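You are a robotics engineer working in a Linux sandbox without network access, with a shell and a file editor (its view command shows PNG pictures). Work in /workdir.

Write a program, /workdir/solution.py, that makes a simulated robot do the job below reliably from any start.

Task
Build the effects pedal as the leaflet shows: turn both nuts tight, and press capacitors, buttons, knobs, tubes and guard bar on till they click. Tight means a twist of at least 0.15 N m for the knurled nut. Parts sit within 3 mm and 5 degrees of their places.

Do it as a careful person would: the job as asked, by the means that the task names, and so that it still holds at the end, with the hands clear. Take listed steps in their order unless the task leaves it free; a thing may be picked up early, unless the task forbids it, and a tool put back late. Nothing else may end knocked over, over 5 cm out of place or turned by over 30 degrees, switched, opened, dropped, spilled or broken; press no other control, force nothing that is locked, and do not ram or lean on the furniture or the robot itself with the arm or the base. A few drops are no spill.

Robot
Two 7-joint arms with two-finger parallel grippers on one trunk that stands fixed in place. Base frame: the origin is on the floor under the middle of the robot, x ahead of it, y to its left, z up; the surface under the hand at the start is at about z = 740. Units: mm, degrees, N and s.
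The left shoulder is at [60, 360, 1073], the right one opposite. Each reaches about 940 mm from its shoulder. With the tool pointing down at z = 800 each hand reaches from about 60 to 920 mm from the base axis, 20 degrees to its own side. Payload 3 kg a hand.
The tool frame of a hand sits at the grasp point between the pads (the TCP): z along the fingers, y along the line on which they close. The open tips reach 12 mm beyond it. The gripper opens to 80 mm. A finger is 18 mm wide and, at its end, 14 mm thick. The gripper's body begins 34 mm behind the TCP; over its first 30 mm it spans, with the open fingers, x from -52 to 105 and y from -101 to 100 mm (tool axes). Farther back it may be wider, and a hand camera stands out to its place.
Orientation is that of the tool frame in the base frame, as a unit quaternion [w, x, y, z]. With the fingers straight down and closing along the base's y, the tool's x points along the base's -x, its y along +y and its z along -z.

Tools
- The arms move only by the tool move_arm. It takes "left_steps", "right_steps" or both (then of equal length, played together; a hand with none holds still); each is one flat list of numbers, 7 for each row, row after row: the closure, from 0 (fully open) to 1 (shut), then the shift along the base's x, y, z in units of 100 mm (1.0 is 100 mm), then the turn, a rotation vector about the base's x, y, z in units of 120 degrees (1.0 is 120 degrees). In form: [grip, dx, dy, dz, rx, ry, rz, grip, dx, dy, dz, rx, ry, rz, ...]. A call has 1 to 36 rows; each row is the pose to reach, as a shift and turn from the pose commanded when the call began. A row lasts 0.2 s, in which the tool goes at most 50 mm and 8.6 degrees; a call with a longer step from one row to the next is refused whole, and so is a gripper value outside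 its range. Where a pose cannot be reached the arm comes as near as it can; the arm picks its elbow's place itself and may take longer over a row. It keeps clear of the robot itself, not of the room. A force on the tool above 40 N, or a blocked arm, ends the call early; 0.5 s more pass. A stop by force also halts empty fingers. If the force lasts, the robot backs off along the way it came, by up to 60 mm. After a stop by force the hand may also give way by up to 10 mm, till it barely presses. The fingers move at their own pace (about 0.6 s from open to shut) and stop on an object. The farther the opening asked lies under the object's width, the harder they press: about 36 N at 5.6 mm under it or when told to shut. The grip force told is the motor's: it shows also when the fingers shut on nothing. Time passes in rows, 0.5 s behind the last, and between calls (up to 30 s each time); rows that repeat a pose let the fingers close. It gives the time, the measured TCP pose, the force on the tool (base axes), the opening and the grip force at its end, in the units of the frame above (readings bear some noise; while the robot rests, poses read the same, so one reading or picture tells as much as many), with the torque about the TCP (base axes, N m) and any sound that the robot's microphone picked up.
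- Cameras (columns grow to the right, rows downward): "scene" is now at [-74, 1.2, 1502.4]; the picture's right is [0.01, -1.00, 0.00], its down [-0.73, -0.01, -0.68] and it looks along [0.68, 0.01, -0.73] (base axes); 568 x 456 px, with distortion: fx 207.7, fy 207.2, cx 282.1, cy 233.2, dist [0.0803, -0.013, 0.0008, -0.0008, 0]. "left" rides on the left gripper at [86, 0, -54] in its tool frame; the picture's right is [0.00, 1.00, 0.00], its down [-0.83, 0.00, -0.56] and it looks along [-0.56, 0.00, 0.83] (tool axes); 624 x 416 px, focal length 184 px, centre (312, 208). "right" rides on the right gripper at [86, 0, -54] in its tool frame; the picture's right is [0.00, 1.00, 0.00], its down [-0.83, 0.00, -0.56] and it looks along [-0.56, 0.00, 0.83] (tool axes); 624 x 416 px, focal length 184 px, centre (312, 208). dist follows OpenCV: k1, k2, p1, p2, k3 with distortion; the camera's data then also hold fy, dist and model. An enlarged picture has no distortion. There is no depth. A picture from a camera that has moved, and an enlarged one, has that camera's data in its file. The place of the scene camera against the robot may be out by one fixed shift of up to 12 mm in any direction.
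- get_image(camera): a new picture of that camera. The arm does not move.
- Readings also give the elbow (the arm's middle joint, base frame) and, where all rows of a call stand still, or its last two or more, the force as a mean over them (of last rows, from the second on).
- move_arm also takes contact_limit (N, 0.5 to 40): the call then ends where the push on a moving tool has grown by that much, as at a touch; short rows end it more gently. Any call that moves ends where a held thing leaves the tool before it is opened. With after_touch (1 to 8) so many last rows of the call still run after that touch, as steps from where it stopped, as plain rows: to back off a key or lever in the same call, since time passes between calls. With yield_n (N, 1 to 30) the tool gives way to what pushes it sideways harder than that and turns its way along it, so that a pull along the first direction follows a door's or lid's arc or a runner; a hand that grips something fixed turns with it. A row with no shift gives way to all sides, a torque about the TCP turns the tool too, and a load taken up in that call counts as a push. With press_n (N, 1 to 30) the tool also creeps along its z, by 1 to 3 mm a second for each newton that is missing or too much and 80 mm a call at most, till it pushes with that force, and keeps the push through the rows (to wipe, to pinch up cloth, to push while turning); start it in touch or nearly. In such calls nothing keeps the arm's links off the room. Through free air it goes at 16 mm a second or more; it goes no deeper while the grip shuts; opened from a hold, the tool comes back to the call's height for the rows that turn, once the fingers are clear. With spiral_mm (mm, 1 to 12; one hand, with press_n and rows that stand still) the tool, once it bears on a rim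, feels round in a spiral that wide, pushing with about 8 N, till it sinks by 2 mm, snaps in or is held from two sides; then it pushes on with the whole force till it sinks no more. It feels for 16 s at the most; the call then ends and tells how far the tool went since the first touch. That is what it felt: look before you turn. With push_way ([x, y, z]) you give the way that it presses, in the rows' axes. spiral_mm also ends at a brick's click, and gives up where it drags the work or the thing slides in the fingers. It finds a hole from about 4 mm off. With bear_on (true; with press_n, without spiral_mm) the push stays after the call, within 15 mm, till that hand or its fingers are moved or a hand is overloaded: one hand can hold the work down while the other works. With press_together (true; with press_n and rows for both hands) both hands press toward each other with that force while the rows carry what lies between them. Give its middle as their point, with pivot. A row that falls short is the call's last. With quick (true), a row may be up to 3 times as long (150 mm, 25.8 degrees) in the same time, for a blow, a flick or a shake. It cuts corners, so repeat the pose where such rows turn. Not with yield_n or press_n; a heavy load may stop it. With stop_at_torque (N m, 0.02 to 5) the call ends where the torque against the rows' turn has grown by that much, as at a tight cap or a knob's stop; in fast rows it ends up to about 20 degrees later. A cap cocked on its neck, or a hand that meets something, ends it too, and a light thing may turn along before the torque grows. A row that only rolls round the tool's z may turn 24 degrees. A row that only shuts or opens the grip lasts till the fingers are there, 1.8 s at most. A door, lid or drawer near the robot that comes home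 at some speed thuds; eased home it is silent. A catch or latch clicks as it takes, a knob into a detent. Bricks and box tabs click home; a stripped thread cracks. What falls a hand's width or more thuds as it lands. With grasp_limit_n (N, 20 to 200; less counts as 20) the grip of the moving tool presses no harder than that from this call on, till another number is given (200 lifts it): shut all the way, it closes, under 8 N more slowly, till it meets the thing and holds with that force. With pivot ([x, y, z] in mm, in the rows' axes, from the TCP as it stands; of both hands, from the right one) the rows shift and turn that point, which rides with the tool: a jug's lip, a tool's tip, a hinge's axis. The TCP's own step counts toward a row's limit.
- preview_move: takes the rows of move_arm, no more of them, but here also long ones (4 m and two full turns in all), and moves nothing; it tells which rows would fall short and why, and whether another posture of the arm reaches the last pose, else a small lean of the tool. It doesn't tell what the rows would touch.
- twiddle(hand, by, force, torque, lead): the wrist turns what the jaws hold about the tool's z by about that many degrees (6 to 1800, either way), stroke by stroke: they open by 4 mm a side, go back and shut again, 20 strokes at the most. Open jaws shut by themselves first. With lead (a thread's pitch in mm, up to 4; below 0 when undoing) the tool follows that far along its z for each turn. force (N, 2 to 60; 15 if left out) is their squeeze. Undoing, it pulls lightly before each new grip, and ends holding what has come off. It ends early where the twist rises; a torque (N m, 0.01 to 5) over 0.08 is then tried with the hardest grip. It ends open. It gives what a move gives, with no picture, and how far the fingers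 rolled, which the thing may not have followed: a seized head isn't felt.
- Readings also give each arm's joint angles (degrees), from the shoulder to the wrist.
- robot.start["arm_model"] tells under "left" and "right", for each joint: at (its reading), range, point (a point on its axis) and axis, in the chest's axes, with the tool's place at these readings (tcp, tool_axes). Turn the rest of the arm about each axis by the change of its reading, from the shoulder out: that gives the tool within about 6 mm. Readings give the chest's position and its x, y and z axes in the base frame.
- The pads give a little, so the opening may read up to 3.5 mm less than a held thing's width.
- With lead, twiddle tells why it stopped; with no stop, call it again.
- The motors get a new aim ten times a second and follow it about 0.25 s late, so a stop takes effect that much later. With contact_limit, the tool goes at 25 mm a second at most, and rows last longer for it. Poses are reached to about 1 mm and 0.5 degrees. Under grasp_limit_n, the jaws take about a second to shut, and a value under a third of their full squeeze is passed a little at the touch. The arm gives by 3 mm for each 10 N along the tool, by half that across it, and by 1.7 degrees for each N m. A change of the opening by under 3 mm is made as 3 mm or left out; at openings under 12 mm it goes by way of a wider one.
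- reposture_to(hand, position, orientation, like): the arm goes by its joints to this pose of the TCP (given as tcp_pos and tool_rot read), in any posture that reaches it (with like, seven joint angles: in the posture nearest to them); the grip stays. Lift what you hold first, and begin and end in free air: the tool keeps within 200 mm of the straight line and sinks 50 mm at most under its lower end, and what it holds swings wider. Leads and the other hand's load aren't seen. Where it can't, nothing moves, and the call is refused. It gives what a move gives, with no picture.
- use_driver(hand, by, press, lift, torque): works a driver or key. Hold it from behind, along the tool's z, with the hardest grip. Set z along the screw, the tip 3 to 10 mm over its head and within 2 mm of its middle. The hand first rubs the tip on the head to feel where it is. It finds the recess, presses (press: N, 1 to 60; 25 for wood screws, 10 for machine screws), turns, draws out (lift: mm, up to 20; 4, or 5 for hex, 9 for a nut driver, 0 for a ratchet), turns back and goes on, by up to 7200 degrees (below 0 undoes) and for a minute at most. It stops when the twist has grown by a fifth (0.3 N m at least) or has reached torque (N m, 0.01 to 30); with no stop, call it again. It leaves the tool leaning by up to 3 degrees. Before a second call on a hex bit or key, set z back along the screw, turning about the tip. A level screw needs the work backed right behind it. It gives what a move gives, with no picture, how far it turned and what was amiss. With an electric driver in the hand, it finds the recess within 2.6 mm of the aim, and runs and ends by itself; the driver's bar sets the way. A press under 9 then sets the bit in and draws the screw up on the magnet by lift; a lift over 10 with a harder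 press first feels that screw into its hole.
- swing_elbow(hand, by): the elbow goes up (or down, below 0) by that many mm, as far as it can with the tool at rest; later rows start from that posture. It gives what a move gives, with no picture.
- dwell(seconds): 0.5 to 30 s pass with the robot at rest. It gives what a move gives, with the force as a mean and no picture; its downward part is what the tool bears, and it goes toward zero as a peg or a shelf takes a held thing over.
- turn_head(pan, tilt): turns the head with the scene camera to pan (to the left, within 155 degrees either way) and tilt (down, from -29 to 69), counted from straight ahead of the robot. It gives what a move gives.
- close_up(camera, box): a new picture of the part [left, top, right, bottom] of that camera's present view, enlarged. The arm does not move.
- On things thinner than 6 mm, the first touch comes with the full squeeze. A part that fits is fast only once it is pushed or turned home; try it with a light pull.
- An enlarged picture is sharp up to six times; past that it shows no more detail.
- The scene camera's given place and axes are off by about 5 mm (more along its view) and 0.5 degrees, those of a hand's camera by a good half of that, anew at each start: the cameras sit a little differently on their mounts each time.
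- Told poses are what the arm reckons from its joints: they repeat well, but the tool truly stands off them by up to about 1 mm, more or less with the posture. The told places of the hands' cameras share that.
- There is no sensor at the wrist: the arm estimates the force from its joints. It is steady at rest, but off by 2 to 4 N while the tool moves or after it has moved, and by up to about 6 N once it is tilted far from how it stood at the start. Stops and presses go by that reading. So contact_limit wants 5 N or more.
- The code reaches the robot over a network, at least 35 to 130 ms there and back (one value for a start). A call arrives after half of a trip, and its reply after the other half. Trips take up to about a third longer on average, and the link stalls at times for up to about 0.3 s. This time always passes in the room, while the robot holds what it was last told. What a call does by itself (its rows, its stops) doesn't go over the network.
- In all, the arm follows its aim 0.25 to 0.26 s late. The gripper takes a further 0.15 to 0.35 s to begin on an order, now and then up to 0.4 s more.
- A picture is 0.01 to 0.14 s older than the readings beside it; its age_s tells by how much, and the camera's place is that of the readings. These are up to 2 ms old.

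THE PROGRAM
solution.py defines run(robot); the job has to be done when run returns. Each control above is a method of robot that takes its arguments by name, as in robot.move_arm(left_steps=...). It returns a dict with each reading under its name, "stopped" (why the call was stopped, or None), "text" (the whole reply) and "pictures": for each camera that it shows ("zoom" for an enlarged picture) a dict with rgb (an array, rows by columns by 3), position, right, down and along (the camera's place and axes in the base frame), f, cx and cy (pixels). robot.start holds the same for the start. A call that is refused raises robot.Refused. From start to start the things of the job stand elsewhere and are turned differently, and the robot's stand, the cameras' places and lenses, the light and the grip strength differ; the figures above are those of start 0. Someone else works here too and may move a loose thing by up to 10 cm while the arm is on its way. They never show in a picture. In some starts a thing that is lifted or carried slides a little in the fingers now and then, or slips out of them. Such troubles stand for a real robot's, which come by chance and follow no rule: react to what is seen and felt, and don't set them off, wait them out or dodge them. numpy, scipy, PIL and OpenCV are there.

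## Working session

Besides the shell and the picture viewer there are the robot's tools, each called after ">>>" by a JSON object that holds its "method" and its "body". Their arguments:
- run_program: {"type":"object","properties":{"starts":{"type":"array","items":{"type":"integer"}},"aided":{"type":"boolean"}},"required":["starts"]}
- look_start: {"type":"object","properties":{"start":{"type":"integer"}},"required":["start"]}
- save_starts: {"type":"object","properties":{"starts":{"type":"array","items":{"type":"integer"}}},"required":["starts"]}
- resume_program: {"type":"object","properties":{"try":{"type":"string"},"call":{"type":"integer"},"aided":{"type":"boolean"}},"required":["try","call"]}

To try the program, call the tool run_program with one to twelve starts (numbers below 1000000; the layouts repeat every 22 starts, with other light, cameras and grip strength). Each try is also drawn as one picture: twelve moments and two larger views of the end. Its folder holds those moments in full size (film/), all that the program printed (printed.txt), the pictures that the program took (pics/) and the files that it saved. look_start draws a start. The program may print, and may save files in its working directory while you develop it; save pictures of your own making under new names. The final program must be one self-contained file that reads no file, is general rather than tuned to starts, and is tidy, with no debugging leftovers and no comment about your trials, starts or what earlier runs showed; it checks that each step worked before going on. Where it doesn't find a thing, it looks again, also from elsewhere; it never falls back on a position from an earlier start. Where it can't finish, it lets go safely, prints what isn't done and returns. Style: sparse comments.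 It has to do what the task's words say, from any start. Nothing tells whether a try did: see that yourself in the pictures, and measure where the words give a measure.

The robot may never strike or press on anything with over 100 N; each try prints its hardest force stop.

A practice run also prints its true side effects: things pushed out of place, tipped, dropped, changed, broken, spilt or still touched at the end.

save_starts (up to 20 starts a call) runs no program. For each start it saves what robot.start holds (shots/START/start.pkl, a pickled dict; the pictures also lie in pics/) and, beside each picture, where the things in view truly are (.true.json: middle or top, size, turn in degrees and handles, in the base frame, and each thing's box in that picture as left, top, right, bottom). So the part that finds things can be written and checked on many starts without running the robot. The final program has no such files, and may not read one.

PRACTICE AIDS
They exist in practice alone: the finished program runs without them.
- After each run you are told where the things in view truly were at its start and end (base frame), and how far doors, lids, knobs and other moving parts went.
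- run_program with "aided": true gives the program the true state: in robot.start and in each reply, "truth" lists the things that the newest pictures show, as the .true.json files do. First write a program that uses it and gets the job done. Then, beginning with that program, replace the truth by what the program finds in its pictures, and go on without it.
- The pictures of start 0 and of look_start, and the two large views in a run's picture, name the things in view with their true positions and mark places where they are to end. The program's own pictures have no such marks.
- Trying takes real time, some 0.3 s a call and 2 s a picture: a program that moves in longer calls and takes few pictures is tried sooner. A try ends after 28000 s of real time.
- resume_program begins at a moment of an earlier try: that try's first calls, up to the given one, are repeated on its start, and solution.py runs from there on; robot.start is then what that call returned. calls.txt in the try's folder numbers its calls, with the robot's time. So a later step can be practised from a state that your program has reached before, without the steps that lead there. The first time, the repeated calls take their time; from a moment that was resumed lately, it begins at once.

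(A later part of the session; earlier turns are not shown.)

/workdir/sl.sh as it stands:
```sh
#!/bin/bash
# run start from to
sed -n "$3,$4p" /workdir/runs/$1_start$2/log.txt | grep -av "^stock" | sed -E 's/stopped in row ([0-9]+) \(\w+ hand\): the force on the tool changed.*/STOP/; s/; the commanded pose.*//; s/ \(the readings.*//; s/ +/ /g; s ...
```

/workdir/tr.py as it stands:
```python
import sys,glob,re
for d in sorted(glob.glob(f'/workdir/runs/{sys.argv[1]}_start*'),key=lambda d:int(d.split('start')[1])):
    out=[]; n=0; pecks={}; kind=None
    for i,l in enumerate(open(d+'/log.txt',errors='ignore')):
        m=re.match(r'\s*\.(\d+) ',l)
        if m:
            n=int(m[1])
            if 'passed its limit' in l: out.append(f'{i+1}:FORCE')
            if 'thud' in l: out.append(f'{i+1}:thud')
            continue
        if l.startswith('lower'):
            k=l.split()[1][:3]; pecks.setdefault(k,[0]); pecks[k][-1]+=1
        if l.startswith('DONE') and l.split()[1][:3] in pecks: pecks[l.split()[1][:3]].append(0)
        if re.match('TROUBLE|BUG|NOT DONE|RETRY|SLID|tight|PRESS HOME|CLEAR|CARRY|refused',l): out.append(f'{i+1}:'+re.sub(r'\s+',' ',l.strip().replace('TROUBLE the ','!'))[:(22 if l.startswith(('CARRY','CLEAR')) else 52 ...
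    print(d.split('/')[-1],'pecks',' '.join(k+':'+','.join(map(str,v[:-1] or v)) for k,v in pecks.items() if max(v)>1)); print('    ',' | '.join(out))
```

>>> {"method": "run_program", "body": {"starts": [34,35,36,37,38,39,40,41,42,43,54,76], "aided": true}}

```text
start 34: the program ran to its end; ended at 1507 s after 845 calls; force stops 0; side effects: none; picture: runs/022_start34/film.png
truly, at the start (base frame, mm): circuit board middle [625.0, 224.0, 770.0], turned -173.0 degrees; transformer middle [621.0, -67.0, 761.0], turned -3.0 degrees; pedal cover middle [790.0, 235.0, 772.0], turned -90.0 degrees; blue capacitor middle [870.0, -260.0, 756.0], turned -6.0 degrees; blue capacitor middle [662.0, -117.0, 756.0], turned -92.0 degrees; knurled nut middle [605.0, 114.0, 754.0], turned -94.0 degrees; knurled nut middle [753.0, -265.0, 754.0], turned 62.0 degrees; foot button middle [821.0, 108.0, 756.0], turned 156.0 degrees; foot button middle [807.0, -211.0, 756.0], turned -161.0 degrees; cream knob middle [668.0, -169.0, 757.0], turned -12.0 degrees; yellow knob middle [597.0, -260.0, 757.0], turned -91.0 degrees; teal knob middle [685.0, 119.0, 757.0], turned 11.0 degrees; amplifier tube middle [812.0, -136.0, 759.0], turned 143.0 degrees; amplifier tube middle [589.0, -221.0, 759.0], turned 21.0 degrees; guard bar middle [840.0, -240.0, 783.0], turned -90.0 degrees; pedal base middle [755.0, -10.0, 783.0], turned -90.0 degrees
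truly, at the end (base frame, mm): circuit board middle [783.0, -9.0, 787.0], turned -90.0 degrees; transformer middle [723.0, -9.0, 772.0], turned 90.0 degrees; pedal cover middle [757.0, -8.0, 778.0], turned -90.0 degrees; blue capacitor middle [797.0, 44.0, 779.0], turned -151.0 degrees; blue capacitor middle [797.0, -62.0, 779.0], turned 128.0 degrees; knurled nut middle [720.0, 43.0, 802.0], turned -110.0 degrees; knurled nut middle [721.0, -61.0, 802.0], turned 91.0 degrees; foot button middle [720.0, 43.0, 816.0], turned 172.0 degrees; foot button middle [721.0, -61.0, 816.0], turned 94.0 degrees; cream knob middle [764.0, 35.0, 807.0], turned -26.0 degrees; yellow knob middle [764.0, -9.0, 807.0], turned -121.0 degrees; teal knob middle [764.0, -53.0, 807.0], turned -33.0 degrees; amplifier tube middle [797.0, 15.0, 811.0], turned 92.0 degrees; amplifier tube middle [797.0, -33.0, 811.0], turned 121.0 degrees; guard bar middle [797.0, -8.0, 827.0], turned -90.0 degrees
The pedal is built.

start 35: the program ran to its end; ended at 2159 s after 899 calls; force stops 0; side effects: none; picture: runs/022_start35/film.png
truly, at the start (base frame, mm): circuit board middle [654.0, 142.0, 770.0], turned -170.0 degrees; transformer middle [681.0, -207.0, 761.0], turned -1.0 degrees; pedal cover middle [786.0, 276.0, 772.0], turned 170.0 degrees; blue capacitor middle [753.0, 109.0, 756.0], turned 93.0 degrees; blue capacitor middle [588.0, -96.0, 756.0], turned -33.0 degrees; knurled nut middle [876.0, -299.0, 754.0], turned 174.0 degrees; knurled nut middle [888.0, -135.0, 754.0], turned -127.0 degrees; foot button middle [569.0, -3.0, 756.0], turned -128.0 degrees; foot button middle [756.0, -235.0, 756.0], turned 153.0 degrees; cream knob middle [551.0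, -160.0, 749.0], turned 86.0 degrees; yellow knob middle [711.0, -257.0, 757.0], turned -146.0 degrees; teal knob middle [645.0, -128.0, 757.0], turned -164.0 degrees; amplifier tube middle [785.0, -124.0, 759.0], turned -136.0 degrees; amplifier tube middle [862.0, -57.0, 759.0], turned -58.0 degrees; guard bar middle [840.0, -240.0, 783.0], turned -90.0 degrees; pedal base middle [755.0, -10.0, 783.0], turned -90.0 degrees
truly, at the end (base frame, mm): circuit board middle [781.0, -14.0, 787.0], turned -93.0 degrees; transformer middle [720.0, -11.0, 772.0], turned 87.0 degrees; pedal cover middle [755.0, -13.0, 778.0], turned -93.0 degrees; blue capacitor middle [792.0, -68.0, 779.0], turned 107.0 degrees; blue capacitor middle [797.0, 38.0, 779.0], turned -127.0 degrees; knurled nut middle [721.0, 41.0, 802.0], turned -178.0 degrees; knurled nut middle [716.0, -63.0, 802.0], turned -67.0 degrees; foot button middle [721.0, 41.0, 816.0], turned -131.0 degrees; foot button middle [716.0, -63.0, 816.0], turned -164.0 degrees; cream knob middle [764.0, 31.0, 807.0], turned 41.0 degrees; yellow knob middle [762.0, -13.0, 807.0], turned -134.0 degrees; teal knob middle [760.0, -57.0, 807.0], turned -122.0 degrees; amplifier tube middle [794.0, -39.0, 811.0], turned 74.0 degrees; amplifier tube middle [796.0, 9.0, 811.0], turned -141.0 degrees; guard bar middle [794.0, -15.0, 827.0], turned -93.0 degrees
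The pedal is built.

start 36: the program ran to its end; ended at 1771 s after 954 calls; force stops 0; side effects: none; picture: runs/022_start36/film.png
truly, at the start (base frame, mm): circuit board middle [500.0, 235.0, 778.0], turned -90.0 degrees; transformer middle [426.0, 60.0, 761.0], turned 135.0 degrees; pedal cover middle [640.0, 235.0, 772.0], turned -90.0 degrees; blue capacitor middle [557.0, 128.0, 756.0], turned 40.0 degrees; blue capacitor middle [639.0, -190.0, 756.0], turned 91.0 degrees; knurled nut middle [457.0, 120.0, 754.0], turned -40.0 degrees; knurled nut middle [704.0, -94.0, 754.0], turned 100.0 degrees; foot button middle [428.0, -43.0, 756.0], turned 3.0 degrees; foot button middle [703.0, -8.0, 756.0], turned -161.0 degrees; cream knob middle [731.0, -226.0, 757.0], turned 178.0 degrees; yellow knob middle [416.0, -233.0, 757.0], turned -129.0 degrees; teal knob middle [732.0, 129.0, 757.0], turned -60.0 degrees; amplifier tube middle [591.0, -241.0, 759.0], turned 3.0 degrees; amplifier tube middle [498.0, -247.0, 759.0], turned 88.0 degrees; guard bar middle [690.0, -240.0, 783.0], turned -90.0 degrees; pedal base middle [605.0, -10.0, 783.0], turned -90.0 degrees
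truly, at the end (base frame, mm): circuit board middle [631.0, -10.0, 787.0], turned -90.0 degrees; transformer middle [571.0, -11.0, 772.0], turned 90.0 degrees; pedal cover middle [605.0, -10.0, 778.0], turned -90.0 degrees; blue capacitor middle [645.0, 43.0, 779.0], turned 77.0 degrees; blue capacitor middle [646.0, -63.0, 779.0], turned -51.0 degrees; knurled nut middle [568.0, 41.0, 802.0], turned -60.0 degrees; knurled nut middle [569.0, -63.0, 802.0], turned 41.0 degrees; foot button middle [569.0, -63.0, 816.0], turned 6.0 degrees; foot button middle [568.0, 41.0, 816.0], turned -55.0 degrees; cream knob middle [612.0, 34.0, 807.0], turned -97.0 degrees; yellow knob middle [612.0, -10.0, 807.0], turned -114.0 degrees; teal knob middle [612.0, -54.0, 807.0], turned -60.0 degrees; amplifier tube middle [645.0, 14.0, 811.0], turned -163.0 degrees; amplifier tube middle [645.0, -34.0, 811.0], turned 137.0 degrees; guard bar middle [456.0, -98.0, 754.0], turned 135.0 degrees; teal t-shirt middle [879.0, 482.0, 783.0], its own corners (two of the hem, then the upper outer ends) [[971.0, 492.0, 743.0], [868.0, 467.0, 743.0], [962.0, 594.0, 755.0], [947.0, 423.0, 741.0]], the middle of its top edge [769.0, 514.0, 745.0], 12% lying open
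Stopped: too many troubles
Not done: guard bar

start 37: the program ran to its end; ended at 1252 s after 669 calls; force stops 0; side effects: none; picture: runs/022_start37/film.png
truly, at the start (base frame, mm): circuit board middle [564.0, 164.0, 776.0], turned 88.0 degrees; transformer middle [584.0, -156.0, 761.0], turned 165.0 degrees; pedal cover middle [744.0, 260.0, 772.0], turned 83.0 degrees; blue capacitor middle [504.0, -268.0, 747.0], turned -79.0 degrees; blue capacitor middle [825.0, -261.0, 756.0], turned -128.0 degrees; knurled nut middle [645.0, 117.0, 754.0], turned 54.0 degrees; knurled nut middle [545.0, -275.0, 754.0], turned 69.0 degrees; foot button middle [617.0, 9.0, 756.0], turned -103.0 degrees; foot button middle [600.0, -204.0, 756.0], turned -81.0 degrees; cream knob middle [574.0, -32.0, 757.0], turned 130.0 degrees; yellow knob middle [609.0, -292.0, 757.0], turned -113.0 degrees; teal knob middle [516.0, -77.0, 757.0], turned 137.0 degrees; amplifier tube middle [523.0, 39.0, 759.0], turned 158.0 degrees; amplifier tube middle [563.0, -78.0, 759.0], turned -129.0 degrees; guard bar middle [790.0, -240.0, 783.0], turned -90.0 degrees; pedal base middle [705.0, -10.0, 783.0], turned -90.0 degrees
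truly, at the end (base frame, mm): circuit board middle [733.0, -10.0, 787.0], turned -92.0 degrees; transformer middle [673.0, -8.0, 772.0], turned -92.0 degrees; pedal cover middle [706.0, -9.0, 778.0], turned -92.0 degrees; blue capacitor middle [748.0, 42.0, 779.0], turned 159.0 degrees; blue capacitor middle [745.0, -64.0, 779.0], turned 125.0 degrees; knurled nut middle [669.0, -60.0, 802.0], turned 30.0 degrees; knurled nut middle [672.0, 44.0, 802.0], turned 133.0 degrees; foot button middle [672.0, 44.0, 816.0], turned -164.0 degrees; foot button middle [669.0, -60.0, 816.0], turned -68.0 degrees; cream knob middle [715.0, 34.0, 807.0], turned 144.0 degrees; yellow knob middle [714.0, -10.0, 807.0], turned -70.0 degrees; teal knob middle [713.0, -54.0, 807.0], turned 105.0 degrees; amplifier tube middle [747.0, 13.0, 811.0], turned -164.0 degrees; amplifier tube middle [746.0, -35.0, 811.0], turned 90.0 degrees; guard bar middle [746.0, -10.0, 827.0], turned -92.0 degrees
The pedal is built.

start 38: the program ran to its end; ended at 1320 s after 705 calls; force stops 0; side effects: none; picture: runs/022_start38/film.png
truly, at the start (base frame, mm): circuit board middle [600.0, 285.0, 778.0], turned -90.0 degrees; transformer middle [566.0, 164.0, 761.0], turned 81.0 degrees; pedal cover middle [744.0, 319.0, 772.0], turned 139.0 degrees; blue capacitor middle [839.0, -88.0, 756.0], turned 39.0 degrees; blue capacitor middle [814.0, -33.0, 756.0], turned -148.0 degrees; knurled nut middle [582.0, -148.0, 754.0], turned -102.0 degrees; knurled nut middle [517.0, 115.0, 754.0], turned 79.0 degrees; foot button middle [598.0, -60.0, 756.0], turned 147.0 degrees; foot button middle [822.0, 37.0, 756.0], turned 65.0 degrees; cream knob middle [530.0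, -191.0, 757.0], turned 8.0 degrees; yellow knob middle [749.0, -165.0, 757.0], turned -84.0 degrees; teal knob middle [694.0, -148.0, 757.0], turned -180.0 degrees; amplifier tube middle [518.0, -129.0, 759.0], turned -29.0 degrees; amplifier tube middle [590.0, -13.0, 759.0], turned -127.0 degrees; guard bar middle [790.0, -190.0, 783.0], turned -90.0 degrees; pedal base middle [705.0, 40.0, 783.0], turned -90.0 degrees
truly, at the end (base frame, mm): circuit board middle [734.0, 40.0, 787.0], turned -90.0 degrees; transformer middle [674.0, 40.0, 772.0], turned 91.0 degrees; pedal cover middle [708.0, 41.0, 778.0], turned -90.0 degrees; blue capacitor middle [748.0, -13.0, 779.0], turned -5.0 degrees; blue capacitor middle [748.0, 93.0, 779.0], turned -132.0 degrees; knurled nut middle [672.0, -12.0, 802.0], turned -115.0 degrees; knurled nut middle [671.0, 92.0, 802.0], turned 77.0 degrees; foot button middle [671.0, 92.0, 816.0], turned 163.0 degrees; foot button middle [672.0, -12.0, 816.0], turned -10.0 degrees; cream knob middle [715.0, 84.0, 807.0], turned 24.0 degrees; yellow knob middle [715.0, 40.0, 807.0], turned -115.0 degrees; teal knob middle [715.0, -4.0, 807.0], turned 161.0 degrees; amplifier tube middle [748.0, 16.0, 811.0], turned -43.0 degrees; amplifier tube middle [748.0, 64.0, 811.0], turned -163.0 degrees; guard bar middle [748.0, 41.0, 827.0], turned -90.0 degrees
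The pedal is built.

start 39: the program ran to its end; ended at 1249 s after 689 calls; force stops 0; side effects: none; picture: runs/022_start39/film.png
truly, at the start (base frame, mm): circuit board middle [560.0, 268.0, 776.0], turned -34.0 degrees; transformer middle [607.0, 49.0, 761.0], turned 121.0 degrees; pedal cover middle [750.0, 271.0, 772.0], turned 43.0 degrees; blue capacitor middle [527.0, 158.0, 756.0], turned -24.0 degrees; blue capacitor middle [594.0, -191.0, 756.0], turned -89.0 degrees; knurled nut middle [508.0, -103.0, 751.0], turned 173.0 degrees; knurled nut middle [819.0, -84.0, 754.0], turned -105.0 degrees; foot button middle [797.0, -32.0, 756.0], turned 155.0 degrees; foot button middle [685.0, -125.0, 756.0], turned 92.0 degrees; cream knob middle [738.0, -109.0, 757.0], turned 172.0 degrees; yellow knob middle [547.0, -7.0, 757.0], turned -73.0 degrees; teal knob middle [521.0, -161.0, 757.0], turned -53.0 degrees; amplifier tube middle [596.0, -67.0, 759.0], turned 151.0 degrees; amplifier tube middle [714.0, -180.0, 759.0], turned 90.0 degrees; guard bar middle [790.0, -190.0, 783.0], turned -90.0 degrees; pedal base middle [705.0, 40.0, 783.0], turned -90.0 degrees
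truly, at the end (base frame, mm): circuit board middle [734.0, 41.0, 787.0], turned -91.0 degrees; transformer middle [674.0, 42.0, 772.0], turned 89.0 degrees; pedal cover middle [708.0, 42.0, 778.0], turned -91.0 degrees; blue capacitor middle [747.0, -13.0, 779.0], turned 108.0 degrees; blue capacitor middle [749.0, 93.0, 779.0], turned -113.0 degrees; knurled nut middle [672.0, 94.0, 802.0], turned 70.0 degrees; knurled nut middle [670.0, -10.0, 802.0], turned -46.0 degrees; foot button middle [670.0, -10.0, 816.0], turned -176.0 degrees; foot button middle [672.0, 94.0, 816.0], turned 121.0 degrees; cream knob middle [716.0, 85.0, 807.0], turned 141.0 degrees; yellow knob middle [715.0, 41.0, 807.0], turned -74.0 degrees; teal knob middle [714.0, -3.0, 807.0], turned -21.0 degrees; amplifier tube middle [748.0, 64.0, 811.0], turned -164.0 degrees; amplifier tube middle [747.0, 16.0, 811.0], turned 137.0 degrees; guard bar middle [748.0, 41.0, 827.0], turned -91.0 degrees
The pedal is built.

start 40: the program ran to its end; ended at 2788 s after 1184 calls; force stops 1, the hardest at 40 N; side effects: none; picture: runs/022_start40/film.png
truly, at the start (base frame, mm): circuit board middle [655.0, 117.0, 770.0], turned 4.0 degrees; transformer middle [552.0, 262.0, 757.0], turned 80.0 degrees; pedal cover middle [833.0, 261.0, 772.0], turned 97.0 degrees; blue capacitor middle [547.0, -179.0, 747.0], turned 165.0 degrees; blue capacitor middle [619.0, -165.0, 756.0], turned 80.0 degrees; knurled nut middle [577.0, -267.0, 754.0], turned -92.0 degrees; knurled nut middle [775.0, -124.0, 754.0], turned 26.0 degrees; foot button middle [793.0, -220.0, 756.0], turned -166.0 degrees; foot button middle [696.0, -188.0, 756.0], turned 77.0 degrees; cream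 knob middle [764.0, -180.0, 757.0], turned 167.0 degrees; yellow knob middle [791.0, -280.0, 757.0], turned -94.0 degrees; teal knob middle [843.0, -149.0, 757.0], turned -120.0 degrees; amplifier tube middle [623.0, -38.0, 759.0], turned 168.0 degrees; amplifier tube middle [600.0, -92.0, 759.0], turned 167.0 degrees; guard bar middle [840.0, -240.0, 783.0], turned -90.0 degrees; pedal base middle [755.0, -10.0, 783.0], turned -90.0 degrees
truly, at the end (base frame, mm): circuit board middle [783.0, -11.0, 787.0], turned -92.0 degrees; transformer middle [722.0, -8.0, 772.0], turned 88.0 degrees; pedal cover middle [756.0, -10.0, 778.0], turned -92.0 degrees; blue capacitor middle [794.0, -64.0, 779.0], turned -165.0 degrees; blue capacitor middle [799.0, 42.0, 779.0], turned -148.0 degrees; knurled nut middle [718.0, -60.0, 802.0], turned -95.0 degrees; knurled nut middle [722.0, 44.0, 802.0], turned -17.0 degrees; foot button middle [722.0, 44.0, 816.0], turned 176.0 degrees; foot button middle [718.0, -60.0, 816.0], turned 90.0 degrees; cream knob middle [765.0, 34.0, 807.0], turned 165.0 degrees; yellow knob middle [764.0, -10.0, 807.0], turned -112.0 degrees; teal knob middle [762.0, -54.0, 807.0], turned -143.0 degrees; amplifier tube middle [796.0, -35.0, 811.0], turned 74.0 degrees; amplifier tube middle [797.0, 13.0, 811.0], turned 89.0 degrees; guard bar middle [891.0, -240.0, 755.0], turned -103.0 degrees
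Stopped: too many troubles
Not done: guard bar

start 41: the program ran to its end; ended at 1630 s after 953 calls; force stops 0; side effects: none; picture: runs/022_start41/film.png
truly, at the start (base frame, mm): circuit board middle [539.0, 346.0, 774.0], turned -118.0 degrees; transformer middle [522.0, -175.0, 761.0], turned 69.0 degrees; pedal cover middle [744.0, 312.0, 772.0], turned -14.0 degrees; blue capacitor middle [831.0, 155.0, 756.0], turned -58.0 degrees; blue capacitor middle [585.0, 211.0, 756.0], turned -62.0 degrees; knurled nut middle [666.0, -57.0, 754.0], turned -108.0 degrees; knurled nut middle [809.0, 95.0, 754.0], turned -157.0 degrees; foot button middle [516.0, 38.0, 756.0], turned 35.0 degrees; foot button middle [833.0, -1.0, 756.0], turned -57.0 degrees; cream knob middle [833.0, -80.0, 757.0], turned 119.0 degrees; yellow knob middle [614.0, -133.0, 757.0], turned 105.0 degrees; teal knob middle [831.0, -155.0, 757.0], turned 4.0 degrees; amplifier tube middle [565.0, -3.0, 759.0], turned -154.0 degrees; amplifier tube middle [662.0, -121.0, 759.0], turned 51.0 degrees; guard bar middle [790.0, -140.0, 783.0], turned -90.0 degrees; pedal base middle [705.0, 90.0, 783.0], turned -90.0 degrees
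truly, at the end (base frame, mm): circuit board middle [733.0, 91.0, 787.0], turned -90.0 degrees; transformer middle [674.0, 91.0, 772.0], turned 90.0 degrees; pedal cover middle [707.0, 91.0, 778.0], turned -90.0 degrees; blue capacitor middle [747.0, 144.0, 779.0], turned -133.0 degrees; blue capacitor middle [747.0, 38.0, 779.0], turned 131.0 degrees; knurled nut middle [671.0, 39.0, 802.0], turned -100.0 degrees; knurled nut middle [671.0, 143.0, 802.0], turned -58.0 degrees; foot button middle [671.0, 143.0, 816.0], turned 50.0 degrees; foot button middle [671.0, 39.0, 816.0], turned -12.0 degrees; cream knob middle [714.0, 135.0, 807.0], turned 134.0 degrees; yellow knob middle [714.0, 91.0, 807.0], turned 120.0 degrees; teal knob middle [714.0, 47.0, 807.0], turned 109.0 degrees; amplifier tube middle [747.0, 115.0, 811.0], turned -163.0 degrees; amplifier tube middle [747.0, 67.0, 811.0], turned 137.0 degrees; guard bar middle [747.0, 92.0, 827.0], turned -90.0 degrees
The pedal is built.

start 42: the program ran to its end; ended at 1491 s after 839 calls; force stops 0; side effects: none; picture: runs/022_start42/film.png
truly, at the start (base frame, mm): circuit board middle [529.0, 350.0, 777.0], turned 139.0 degrees; transformer middle [758.0, 223.0, 761.0], turned -165.0 degrees; pedal cover middle [690.0, 335.0, 772.0], turned -90.0 degrees; blue capacitor middle [781.0, -134.0, 756.0], turned -28.0 degrees; blue capacitor middle [689.0, -28.0, 756.0], turned 10.0 degrees; knurled nut middle [488.0, -78.0, 754.0], turned -40.0 degrees; knurled nut middle [785.0, -10.0, 754.0], turned 6.0 degrees; foot button middle [580.0, 199.0, 756.0], turned 72.0 degrees; foot button middle [513.0, -123.0, 756.0], turned 89.0 degrees; cream knob middle [784.0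, -199.0, 757.0], turned 66.0 degrees; yellow knob middle [522.0, 23.0, 757.0], turned -74.0 degrees; teal knob middle [560.0, 37.0, 757.0], turned 104.0 degrees; amplifier tube middle [636.0, -46.0, 759.0], turned 98.0 degrees; amplifier tube middle [487.0, 67.0, 759.0], turned -164.0 degrees; guard bar middle [740.0, -140.0, 783.0], turned -90.0 degrees; pedal base middle [655.0, 90.0, 783.0], turned -90.0 degrees
truly, at the end (base frame, mm): circuit board middle [683.0, 90.0, 787.0], turned -90.0 degrees; transformer middle [623.0, 90.0, 772.0], turned -90.0 degrees; pedal cover middle [657.0, 91.0, 778.0], turned -90.0 degrees; blue capacitor middle [697.0, 37.0, 779.0], turned 109.0 degrees; blue capacitor middle [698.0, 143.0, 779.0], turned -90.0 degrees; knurled nut middle [620.0, 39.0, 802.0], turned -49.0 degrees; knurled nut middle [621.0, 143.0, 802.0], turned 88.0 degrees; foot button middle [620.0, 39.0, 816.0], turned 87.0 degrees; foot button middle [621.0, 143.0, 816.0], turned 119.0 degrees; cream knob middle [665.0, 134.0, 807.0], turned -100.0 degrees; yellow knob middle [664.0, 90.0, 807.0], turned -119.0 degrees; teal knob middle [664.0, 46.0, 807.0], turned 180.0 degrees; amplifier tube middle [697.0, 66.0, 811.0], turned -43.0 degrees; amplifier tube middle [697.0, 114.0, 811.0], turned -165.0 degrees; guard bar middle [697.0, 91.0, 827.0], turned -90.0 degrees; teal t-shirt middle [929.0, 582.0, 783.0], its own corners (two of the hem, then the upper outer ends) [[1021.0, 592.0, 743.0], [918.0, 567.0, 743.0], [1012.0, 694.0, 755.0], [997.0, 523.0, 741.0]], the middle of its top edge [819.0, 614.0, 745.0], 12% lying open
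The pedal is built.

start 43: the program ran to its end; ended at 1383 s after 685 calls; force stops 0; side effects: none; picture: runs/022_start43/film.png
truly, at the start (base frame, mm): circuit board middle [543.0, 202.0, 776.0], turned 48.0 degrees; transformer middle [773.0, 59.0, 761.0], turned 50.0 degrees; pedal cover middle [690.0, 185.0, 772.0], turned -90.0 degrees; blue capacitor middle [751.0, -198.0, 756.0], turned 99.0 degrees; blue capacitor middle [767.0, -344.0, 756.0], turned -6.0 degrees; knurled nut middle [468.0, -330.0, 754.0], turned 130.0 degrees; knurled nut middle [478.0, -200.0, 754.0], turned -143.0 degrees; foot button middle [588.0, 68.0, 756.0], turned 66.0 degrees; foot button middle [626.0, -189.0, 756.0], turned 0.0 degrees; cream knob middle [668.0, -232.0, 757.0], turned 8.0 degrees; yellow knob middle [552.0, -156.0, 757.0], turned 147.0 degrees; teal knob middle [711.0, -165.0, 757.0], turned -60.0 degrees; amplifier tube middle [581.0, -296.0, 759.0], turned 58.0 degrees; amplifier tube middle [632.0, -229.0, 759.0], turned 52.0 degrees; guard bar middle [740.0, -290.0, 783.0], turned -90.0 degrees; pedal base middle [655.0, -60.0, 783.0], turned -90.0 degrees
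truly, at the end (base frame, mm): circuit board middle [683.0, -59.0, 787.0], turned -90.0 degrees; transformer middle [623.0, -58.0, 772.0], turned 90.0 degrees; pedal cover middle [658.0, -58.0, 778.0], turned -90.0 degrees; blue capacitor middle [697.0, -112.0, 779.0], turned -48.0 degrees; blue capacitor middle [697.0, -6.0, 779.0], turned 72.0 degrees; knurled nut middle [621.0, -6.0, 802.0], turned 149.0 degrees; knurled nut middle [621.0, -110.0, 802.0], turned -135.0 degrees; foot button middle [621.0, -6.0, 816.0], turned 67.0 degrees; foot button middle [621.0, -110.0, 816.0], turned 14.0 degrees; cream knob middle [664.0, -15.0, 807.0], turned 25.0 degrees; yellow knob middle [664.0, -59.0, 807.0], turned 161.0 degrees; teal knob middle [664.0, -103.0, 807.0], turned -111.0 degrees; amplifier tube middle [697.0, -35.0, 811.0], turned -163.0 degrees; amplifier tube middle [697.0, -83.0, 811.0], turned 138.0 degrees; guard bar middle [698.0, -58.0, 827.0], turned -90.0 degrees; blue plug middle [921.0, -547.0, 746.0], turned 90.0 degrees
The pedal is built.

start 54: the program ran to its end; ended at 2007 s after 956 calls; force stops 0; side effects: none; picture: runs/022_start54/film.png
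truly, at the start (base frame, mm): circuit board middle [606.0, 185.0, 770.0], turned -63.0 degrees; transformer middle [756.0, 224.0, 761.0], turned -105.0 degrees; pedal cover middle [822.0, 339.0, 772.0], turned -176.0 degrees; blue capacitor middle [658.0, 90.0, 756.0], turned -4.0 degrees; blue capacitor middle [892.0, -91.0, 756.0], turned -31.0 degrees; knurled nut middle [729.0, -54.0, 754.0], turned 161.0 degrees; knurled nut middle [567.0, 51.0, 754.0], turned 19.0 degrees; foot button middle [627.0, -41.0, 756.0], turned 35.0 degrees; foot button middle [622.0, 72.0, 756.0], turned -178.0 degrees; cream knob middle [863.0, 155.0, 757.0], turned 161.0 degrees; yellow knob middle [809.0, -102.0, 757.0], turned 172.0 degrees; teal knob middle [546.0, -110.0, 749.0], turned -75.0 degrees; amplifier tube middle [580.0, -22.0, 759.0], turned 110.0 degrees; amplifier tube middle [659.0, -150.0, 759.0], turned -170.0 degrees; guard bar middle [840.0, -140.0, 783.0], turned -90.0 degrees; pedal base middle [755.0, 90.0, 783.0], turned -90.0 degrees
truly, at the end (base frame, mm): circuit board middle [783.0, 86.0, 787.0], turned -94.0 degrees; transformer middle [723.0, 90.0, 772.0], turned -93.0 degrees; pedal cover middle [758.0, 88.0, 778.0], turned -93.0 degrees; blue capacitor middle [801.0, 138.0, 779.0], turned -112.0 degrees; blue capacitor middle [794.0, 32.0, 779.0], turned -69.0 degrees; knurled nut middle [718.0, 38.0, 802.0], turned 143.0 degrees; knurled nut middle [724.0, 142.0, 802.0], turned 18.0 degrees; foot button middle [718.0, 38.0, 816.0], turned 32.0 degrees; foot button middle [724.0, 142.0, 816.0], turned 148.0 degrees; cream knob middle [767.0, 131.0, 807.0], turned -64.0 degrees; yellow knob middle [764.0, 87.0, 807.0], turned 139.0 degrees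; teal knob middle [762.0, 43.0, 807.0], turned -86.0 degrees; amplifier tube middle [796.0, 61.0, 811.0], turned 86.0 degrees; amplifier tube middle [799.0, 109.0, 811.0], turned -166.0 degrees; guard bar middle [887.0, 75.0, 754.0], turned -102.0 degrees
Stopped: too many troubles
Not done: guard bar

start 76: the program ran to its end; ended at 1691 s after 917 calls; force stops 0; side effects: none; picture: runs/022_start76/film.png
truly, at the start (base frame, mm): circuit board middle [606.0, 185.0, 770.0], turned -63.0 degrees; transformer middle [756.0, 224.0, 761.0], turned -105.0 degrees; pedal cover middle [822.0, 339.0, 772.0], turned -176.0 degrees; blue capacitor middle [658.0, 90.0, 756.0], turned -4.0 degrees; blue capacitor middle [892.0, -90.0, 756.0], turned -31.0 degrees; knurled nut middle [729.0, -54.0, 754.0], turned 161.0 degrees; knurled nut middle [567.0, 51.0, 754.0], turned 19.0 degrees; foot button middle [627.0, -41.0, 756.0], turned 35.0 degrees; foot button middle [622.0, 72.0, 756.0], turned -178.0 degrees; cream knob middle [863.0, 155.0, 757.0], turned 161.0 degrees; yellow knob middle [809.0, -102.0, 757.0], turned 172.0 degrees; teal knob middle [546.0, -109.0, 749.0], turned -75.0 degrees; amplifier tube middle [580.0, -22.0, 759.0], turned 110.0 degrees; amplifier tube middle [659.0, -150.0, 759.0], turned -170.0 degrees; guard bar middle [840.0, -140.0, 783.0], turned -90.0 degrees; pedal base middle [755.0, 90.0, 783.0], turned -90.0 degrees
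truly, at the end (base frame, mm): circuit board middle [783.0, 91.0, 787.0], turned -89.0 degrees; transformer middle [723.0, 91.0, 772.0], turned -89.0 degrees; pedal cover middle [757.0, 91.0, 778.0], turned -90.0 degrees; blue capacitor middle [797.0, 145.0, 779.0], turned -108.0 degrees; blue capacitor middle [798.0, 39.0, 779.0], turned -64.0 degrees; knurled nut middle [721.0, 39.0, 802.0], turned 154.0 degrees; knurled nut middle [720.0, 143.0, 802.0], turned 24.0 degrees; foot button middle [720.0, 143.0, 816.0], turned 52.0 degrees; foot button middle [721.0, 39.0, 816.0], turned 136.0 degrees; cream knob middle [764.0, 135.0, 807.0], turned -61.0 degrees; yellow knob middle [764.0, 91.0, 807.0], turned -143.0 degrees; teal knob middle [765.0, 47.0, 807.0], turned -96.0 degrees; amplifier tube middle [797.0, 116.0, 811.0], turned -163.0 degrees; amplifier tube middle [798.0, 68.0, 811.0], turned 92.0 degrees; guard bar middle [890.0, 98.0, 753.0], turned -87.0 degrees
Stopped: too many troubles
Not done: guard bar
```

```bash
cd /workdir && python tr.py 022
```

```text
022_start34 pecks but:2,1 cre:3 tea:2 tub:27,2
     143:CARRY capacitor  | 767:RETRY | 854:RETRY | 856:!tube does not go into its place | 870:CARRY tube 
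022_start35 pecks cap:6,7 cre:3
     17:CLEAR tube [861.1 -56. | 21:CARRY tube  | 35:!tube slipped out of the right hand | 44:CLEAR tube [853.4 -28. | 48:CARRY tube  | 84:!circuit board slipped out of the left hand | 163:CARRY capacitor  | 393:CARRY nut  | 517:NOT DONE nut TRUE d [-0. -0.6 -0.5] tilt 0 yaw -63.0 | 541:CARRY nut  | 747:CARRY cream knob  | 972:CARRY tube 
022_start36 pecks cap:2,1 gua:6
     91:CARRY capacitor  | 275:!nut slipped out of the left hand | 554:!cream knob slipped out of the right hand | 694:CARRY tube  | 774:CARRY tube  | 867:!guard bar slipped out of the right hand | 892:!fingers met something beside the guard bar | 996:thud | 1005:NOT DONE guard bar TRUE d [ 63.5 2. -79.7] tilt 92 y | 1016:PRESS HOME [ 0.2 -0.3 -8. ] False | 1026:NOT DONE guard bar TRUE d [ 63.1 1.9 -79.8] tilt 92  | 1027:!guard bar does not sit in its place | 1031:!guard bar seems to have moved | 1037:!guard bar is not where it was seen | 1063:tight route -0.77 -1.27 | 1077:!fingers shut at 0 mm on the guard bar | 1106:!guard bar seems to have moved | 1116:!guard bar seems to have moved
022_start37 pecks cap:1,2
     100:CARRY capacitor  | 178:CARRY capacitor 
022_start38 pecks 
     17:CLEAR button [823.6 38 | 21:CARRY button  | 110:CARRY capacitor  | 190:CARRY capacitor  | 304:!nut is not where it was seen | 613:tight route -0.54 13.78 | 744:CARRY tube 
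022_start39 pecks cap:1,3 cre:4
     17:CLEAR button [796.2 -3 | 22:CARRY button  | 77:!transformer is not where it was seen | 277:CARRY nut 
022_start40 pecks cap:4,28 cre:2
     90:CARRY capacitor  | 383:RETRY | 388:SLID 0.86 0.43 [-3.1 -0.3 1.9 0.1 -5.9 0. ] TRUE d [ | 414:FORCE | 894:CARRY tube  | 985:!guard bar slipped out of the right hand | 1007:!guard bar is not where it was seen | 1023:!guard bar is not where it was seen | 1061:!guard bar is not where it was seen | 1078:!guard bar is not where it was seen | 1115:!guard bar is not where it was seen | 1137:!guard bar is not where it was seen | 1162:!guard bar is not where it was seen | 1200:!guard bar is not where it was seen | 1221:!guard bar is not where it was seen
022_start41 pecks cap:1,31 cre:19 tea:4
     58:!transformer is not where it was seen | 160:CARRY capacitor  | 381:RETRY | 815:RETRY | 969:CARRY tube 
022_start42 pecks cap:2,28 tub:1,3
     92:CARRY capacitor  | 374:RETRY | 531:CARRY nut  | 890:CARRY tube 
022_start43 pecks cap:3,1 cre:2 tub:7,1
     87:CARRY capacitor  | 98:thud | 99:!capacitor slipped out of the right hand
022_start54 pecks cap:3,4 cre:4 yel:8 gua:6
     17:CLEAR cream knob [863. | 22:CARRY cream knob  | 111:CARRY capacitor  | 204:CARRY capacitor None t | 208:CARRY guard bar  | 228:CARRY capacitor  | 484:NOT DONE nut TRUE d [-0.5 -0.2 -0.1] tilt 0 yaw 148. | 810:CARRY teal knob  | 1019:SLID 0.67 0.71 [-4.6 -2.8 19.4 17.5 -0.7 3.8] TRUE d | 1101:NOT DONE guard bar TRUE d [ 89.4 -10.8 -79.7] tilt 9 | 1111:PRESS HOME [ 0.4 0.3 -7.8] False | 1121:NOT DONE guard bar TRUE d [ 89.7 -10.9 -79.6] tilt 9 | 1122:!guard bar does not sit in its place | 1126:!guard bar seems to have moved | 1129:!guard bar is not where it was seen | 1145:CARRY guard bar None t | 1146:TROUBLE there is no way to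 take the guard bar | 1154:CARRY guard bar None t | 1155:TROUBLE there is no way to take the guard bar | 1163:CARRY guard bar None t | 1164:TROUBLE there is no way to take the guard bar | 1172:CARRY guard bar None t | 1173:TROUBLE there is no way to take the guard bar | 1181:CARRY guard bar None t | 1182:TROUBLE there is no way to take the guard bar | 1190:CARRY guard bar None t | 1191:TROUBLE there is no way to take the guard bar | 1199:CARRY guard bar None t | 1200:TROUBLE there is no way to take the guard bar
022_start76 pecks tra:2 cap:3,1 cov:2 but:2,2 yel:8 gua:7
     17:CLEAR cream knob [861. | 22:CARRY cream knob  | 116:CARRY capacitor  | 130:SLID 0.92 0.34 [-1. -0. -0.7 0. 4.8 -0. ] TRUE d [ 0 | 201:CARRY capacitor None t | 205:CARRY guard bar  | 225:CARRY capacitor  | 749:CARRY teal knob  | 957:SLID 0.67 0.72 [-1.5 -2.7 17. 17.3 2. 3.4] TRUE d [  | 1047:NOT DONE guard bar TRUE d [ 93.7 6.6 -79.8] tilt 90  | 1054:PRESS HOME [-0.4 0.3 -5.5] False | 1064:NOT DONE guard bar TRUE d [ 93.6 6.6 -79.9] tilt 90  | 1065:!guard bar does not sit in its place | 1069:!guard bar seems to have moved | 1072:!guard bar is not where it was seen | 1088:CARRY guard bar None t | 1089:TROUBLE there is no way to take the guard bar | 1097:CARRY guard bar None t | 1098:TROUBLE there is no way to take the guard bar | 1106:CARRY guard bar None t | 1107:TROUBLE there is no way to take the guard bar | 1115:CARRY guard bar None t | 1116:TROUBLE there is no way to take the guard bar | 1124:CARRY guard bar None t | 1125:TROUBLE there is no way to take the guard bar | 1133:CARRY guard bar None t | 1134:TROUBLE there is no way to take the guard bar | 1142:CARRY guard bar None t | 1143:TROUBLE there is no way to take the guard bar
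```

```bash
cd /workdir && for s in 54:1005,1102 76:945,1048 36:860,1006; do echo == $s; r=${s#*:}; ./sl.sh 022 ${s%:*} ${r%,*} ${r#*,} 150 | grep -av "^ *\.[0-9]" ; done
```

```text
== 54:1005,1102
see guard bar [144] 0.54 [ 773.5 -158.1 755.3] [-0.4 -0.1 0.3 0.3 -0.5 -0.2] tilt 89.53 TRUE d [ 0.5 8.1 -1.3] tilt 92 yaw 180.0
pick guard bar right short -0.09 [-0.2 -1. 0.1 0.1 0.3 0. ]
load 145 guard bar 0.28 0.71 [-0.5 0. 0.1 -0.1 0.2 0.1] TRUE d [ 3.6 3.7 -21. ] tilt 59 yaw -10.0
SLID 0.67 0.71 [-4.6 -2.8 19.4 17.5 -0.7 3.8] TRUE d [ 0.9 -7.6 -4.9] tilt 59 yaw -10.0
handover 146 0.73 0.91 [ 2.1 0.3 0.1 -1.7 -0.4 -1. ] TRUE d [-1.3 -7.9 -5. ] tilt 59 yaw -10.0
pedal [147] 0.51 0.89 [-1. -0.2 -0.2 -0.1 0.1 -0.1] z 0.07
pedal [147,148] 0.51 1.66 [-0.1 0.2 0. 0. -0.1 -0. ] z 0.12
member cover 0.53 1.49 [ 0.2 0. 0. 0. 0. -0.1]
lower guard bar [-0.2 -0.7 9.2] False aim [0. 0.]
lower guard bar [0.5 0.5 8.8] False aim [0.2 0.6]
lower guard bar [0.6 0.8 8.7] False aim [-0.8 0.8]
lower guard bar [-1.7 0.8 7.1] False aim [-1.8 0.4]
lower guard bar [ 2. -1.8 8.1] False aim [ 1.2 -1.6]
lower guard bar [ 0.1 -1.7 2.9] False aim [-1.2 -1.8]
pressed [-1.6 0.8 5.7] [ 0.5 -0.1 -0.1] aim [ 0. 0. -3.] False
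pressed [-1. 1.3 8.4] [ 0.4 0. -0.3] aim [-0.4 0.1 -6. ] False
pressed [ 0.3 1.1 12.3] [ 0.9 0. -0.5] aim [-0.7 0.1 -9. ] False
pressed [ 1.1 0.5 16. ] [ 0.9 0. -0.6] aim [ -1.4 0.1 -12. ] False
pressed [ 1.7 1.2 20. ] [ 1.7 -0.3 -0.8] aim [ -2.2 0.1 -15. ] False
pressed [ 3. 1.6 23.1] [ 1.8 -0.3 -1.4] aim [ -3.5 0.3 -18. ] False
pressed [ 4. 1.1 26.1] [-0.1 -0.2 -1.4] aim [ -5. 0.6 -21. ] False
pressed [ 4.8 1.5 29.9] [ 0.6 -0.1 -2. ] aim [ -4.9 0.7 -24. ] False
pressed [ 3.1 2.3 27.7] [-0.7 -0.3 -7.2] aim [ -5.4 0.8 -27. ] False
pedal [149] 0.44 1.0 [-0.2 -0.4 -0.3 -0.1 0.1 0.3] z -0.14
member guard bar 0.1 1.0 [ 0.7 0.2 1.6 1.2 -0.1 0.1]
pedal [149,150] 0.44 1.87 [ 0.3 0.2 0.4 0.1 0. -0.1] z 0.22
member guard bar 0.09 1.94 [ 0.5 -0.2 -1.3 -0.5 0.5 -0.5]
pedal [149,150,151] 0.44 2.73 [ 0.5 0.1 -0.2 0. -0.1 -0.2] z -0.02
member guard bar 0.1 2.72 [ 0.7 0.2 -1.4 -0.7 -0.7 -0.1]
NOT DONE guard bar TRUE d [ 89.4 -10.8 -79.7] tilt 92 yaw -102.0 t 1897.3
== 76:945,1048
pick guard bar right short 0.12 [-0.2 -0.2 -0.1 0.1 0. -0. ]
load 143 guard bar 0.25 0.71 [ 0.3 0. 0.2 0.1 0.6 -0. ] TRUE d [ 2.8 0.9 -19.6] tilt 63 yaw -8.0
SLID 0.67 0.72 [-1.5 -2.7 17. 17.3 2. 3.4] TRUE d [ 0.1 -7.2 -4.8] tilt 63 yaw -8.0
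handover 144 0.65 0.9 [ 1.2 0.3 -0.9 -0.1 -0.1 -0. ] TRUE d [-1.1 -7.5 -3.9] tilt 63 yaw -8.0
pedal [145] 0.55 0.91 [-2. 1.2 0.1 -0.1 0.1 -0.2] z 0.23
pedal [145,146] 0.51 1.7 [ 0.3 -0. 0.1 0.1 -0. 0. ] z 0.37
member cover 0.47 1.49 [0. 0. 0. 0. 0. 0.]
lower guard bar [0.3 0.7 8.8] False aim [0. 0.]
lower guard bar [ 0.3 -0.4 8.6] False aim [-0.2 -0.6]
lower guard bar [-0.8 -0.1 8.5] False aim [-1.2 -0.2]
lower guard bar [ 2.7 -1. 8.5] False aim [ 1.8 -0.6]
lower guard bar [0.7 2.3 8.1] False aim [0. 2.]
lower guard bar [-0.2 -1.8 8.2] False aim [-0.6 -2.2]
lower guard bar [-2.2 1. 2.9] False aim [-2.2 0.8]
pressed [-2.6 3. 4.9] [0.5 0. 0. ] aim [ 0. 0. -3.] False
pressed [-2. 2.9 9.1] [ 0.6 -0.2 0.1] aim [-0.4 0. -6. ] False
pressed [-1.1 2.4 12.3] [ 1.4 0. -0.2] aim [-0.9 0.2 -9. ] False
pressed [-0.7 2.7 15.1] [ 1.3 0. -0.2] aim [ -2. 0.2 -12. ] False
pressed [ 0.8 3.5 18.6] [ 0.9 0. -0.2] aim [ -3. 0.2 -15. ] False
pressed [ 1.7 3.8 21.9] [ 0. -0.2 -1.4] aim [ -3.8 0.2 -18. ] False
pressed [ 2.1 2.6 25.1] [ 0.7 -0.3 -1.5] aim [ -3.8 0.3 -21. ] False
pressed [ 5.9 0.6 11.1] [-0.1 -0.4 -5.8] aim [ -4.3 0.6 -24. ] False
pressed [ 2. 1.1 28.3] [ 0.4 -0.7 -6.9] aim [ -4.2 0.9 -27. ] False
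pedal [147] 0.45 1.0 [-0. -0.2 -0.4 0. -0. -0.1] z -0.06
member guard bar 0.08 1.0 [-0. 0.2 -0.3 0.4 -0.5 -0.4]
pedal [147,148] 0.45 1.77 [-0.1 -1. -0.7 -0.1 -0. -0.2] z -0.8
member guard bar 0.06 1.65 [ 0.3 -0.1 -1.5 -0. -0.8 0.8]
pedal [147,148,149] 0.41 2.63 [ 0.4 0. -0.2 -0. 0.1 -0.1] z -1.03
member guard bar 0.07 2.4 [ 0. -0. -0.8 -0.3 0.2 0.2]
NOT DONE guard bar TRUE d [ 93.7 6.6 -79.8] tilt 90 yaw -87.0 t 1577.1
== 36:860,1006
pick guard bar right short -0.54 [-0.6 -0.5 0.5 0.1 -0.1 0. ]
TROUBLE the guard bar slipped out of the right hand
pedal [164] 0.62 1.0 [-0.6 0.7 -0.4 -0.1 0. -0.1] z -0.14
see guard bar [173] 0.77 [ 660.1 -241.9 753.6] [ -2.6 6.9 -0.3 3.5 -13.8 -1.1] tilt 104.46 TRUE d [ 9.9 -4.1 7.4] tilt 103 yaw -78.0
marks 1 [-0.9 -0.2 -0.2]
see guard bar [173,174] 0.52 [ 661.4 -245.7 756.1] [ 1.3 -3.8 2.4 -0.7 2.3 -0.3] tilt 102.08 TRUE d [ 8.6 -0.3 4.9] tilt 103 yaw -78.0
marks 1 [-1. -0.2 -0.2]
PLAN guard bar [ 661.4 -245.7 756.1] ('right',4.4,24) t 1397.2
see guard bar [175] 0.65 [ 656. -248.9 754. ] [-5.4 -3.2 -2.1 -3.2 -2.5 2.1] tilt 103.75 TRUE d [14. 2.9 7. ] tilt 103 yaw -78.0
pick guard bar right short 5.13 [ 0.1 0.2 -5.1 0.1 -0.1 0.1]
TROUBLE the fingers met something beside the guard bar
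pedal [176] 0.61 1.0 [ 0. -0.2 0.1 -0. 0. 0.1] z -0.06
see guard bar [185] 0.84 [ 660.8 -244.6 755.1] [ -2.6 3.7 1.2 4.2 -12.7 -1.5] tilt 103.19 TRUE d [ 9.2 -1.4 5.9] tilt 103 yaw -78.0
marks 1 [-1. -0.2 -0.2]
see guard bar [185,186] 0.6 [ 661.8 -247.2 757.8] [ 1. -2.6 2.7 -0.5 2. 0.1] tilt 101.13 TRUE d [8.2 1.2 3.2] tilt 103 yaw -78.0
marks 1 [-1. -0.2 -0.2]
PLAN guard bar [ 661.8 -247.2 757.8] ('left',6.4,24) t 1463.0
see guard bar [187] 0.6 [ 659.6 -248. 756.2] [-2.2 -0.8 -1.7 -2.3 3.7 -0. ] tilt 96.99 TRUE d [10.4 2. 4.8] tilt 103 yaw -78.0
pick guard bar left short 0.01 [-0.4 -0.3 -0. -0.1 -0.2 -0.3]
load 188 guard bar 0.62 0.72 [ 0. 0. -0.6 -0.1 -1. -0.1] TRUE d [-0.3 9.3 -5.8] tilt 52 yaw 1.0
handover 189 0.76 0.93 [ 2.2 -0.1 0.9 1.2 -0.7 0.4] TRUE d [-2.6 9.4 -6.7] tilt 52 yaw 1.0
pedal [190] 0.52 0.83 [-0.4 -0.6 0.1 0. -0. -0.5] z -0.01
pedal [190,191] 0.54 1.53 [ 0.1 0. -0.1 0. 0. 0. ] z -0.06
member cover 0.54 1.38 [0.1 0.9 0. 0. 0. 0.2]
lower guard bar [ 0.6 -0. 10.9] False aim [0. 0.]
lower guard bar [-0.2 0.6 10.5] False aim [-0.6 0. ]
lower guard bar [ 0.8 -1.8 10.3] False aim [-0.6 -1. ]
lower guard bar [-0.4 -0.6 4.6] False aim [-1.6 -0.4]
lower guard bar [-1.5 0.4 4.4] False aim [-2. 0.6]
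lower guard bar [2.3 1.8 3.7] False aim [1.6 1.6]
pressed [ 1.2 -1.8 2.6] [-0.2 0. 0. ] aim [ 0. 0. -3.] False
pressed [ 2.1 -3.1 7. ] [ 1.2 0. -0.4] aim [ 0.2 0. -6. ] False
pressed [ 3.7 -2.9 10.9] [ 1.7 0.1 -0.7] aim [-0.8 0. -9. ] False
pressed [ 4.6 -3.2 15.6] [ 2.2 0.4 -1.1] aim [ -2.2 -0.1 -12. ] False
pressed [ 4.8 -3.1 19.6] [ 0.1 0. -1.8] aim [ -3.9 -0.4 -15. ] False
pressed [ 6.5 -3.9 21.9] [ 1.1 0.3 -2.2] aim [ -4. -0.4 -18. ] False
pressed [ 8.1 -1.8 25.6] [ 1.3 0.3 -2.7] aim [ -4.9 -0.6 -21. ] False
pressed [ 6.4 0.2 22.2] [-0.6 0.1 -7.5] aim [ -5.9 -0.9 -24. ] False
pedal [192] 0.48 1.0 [-0.1 -0.1 0.1 -0. -0. 0.1] z 0.05
member guard bar 0.12 1.0 [ 0.5 0. -1. -0.3 3. -0.1]
pedal [192,193] 0.47 1.94 [ 0.1 -0.3 -0. -0. -0.1 -0.1] z 0.03
member guard bar 0.14 1.79 [ 0.8 -0.1 -1.8 0.3 1.1 -1.4]
pedal [192,193,194] 0.49 2.68 [ 0.1 0.1 -0. 0. -0.1 0. ] z -0.02
member guard bar 0.11 2.6 [ 0.5 -0.2 -1.1 0.2 3. -0. ]
NOT DONE guard bar TRUE d [ 63.5 2. -79.7] tilt 92 yaw 92.0 t 1580.0
```

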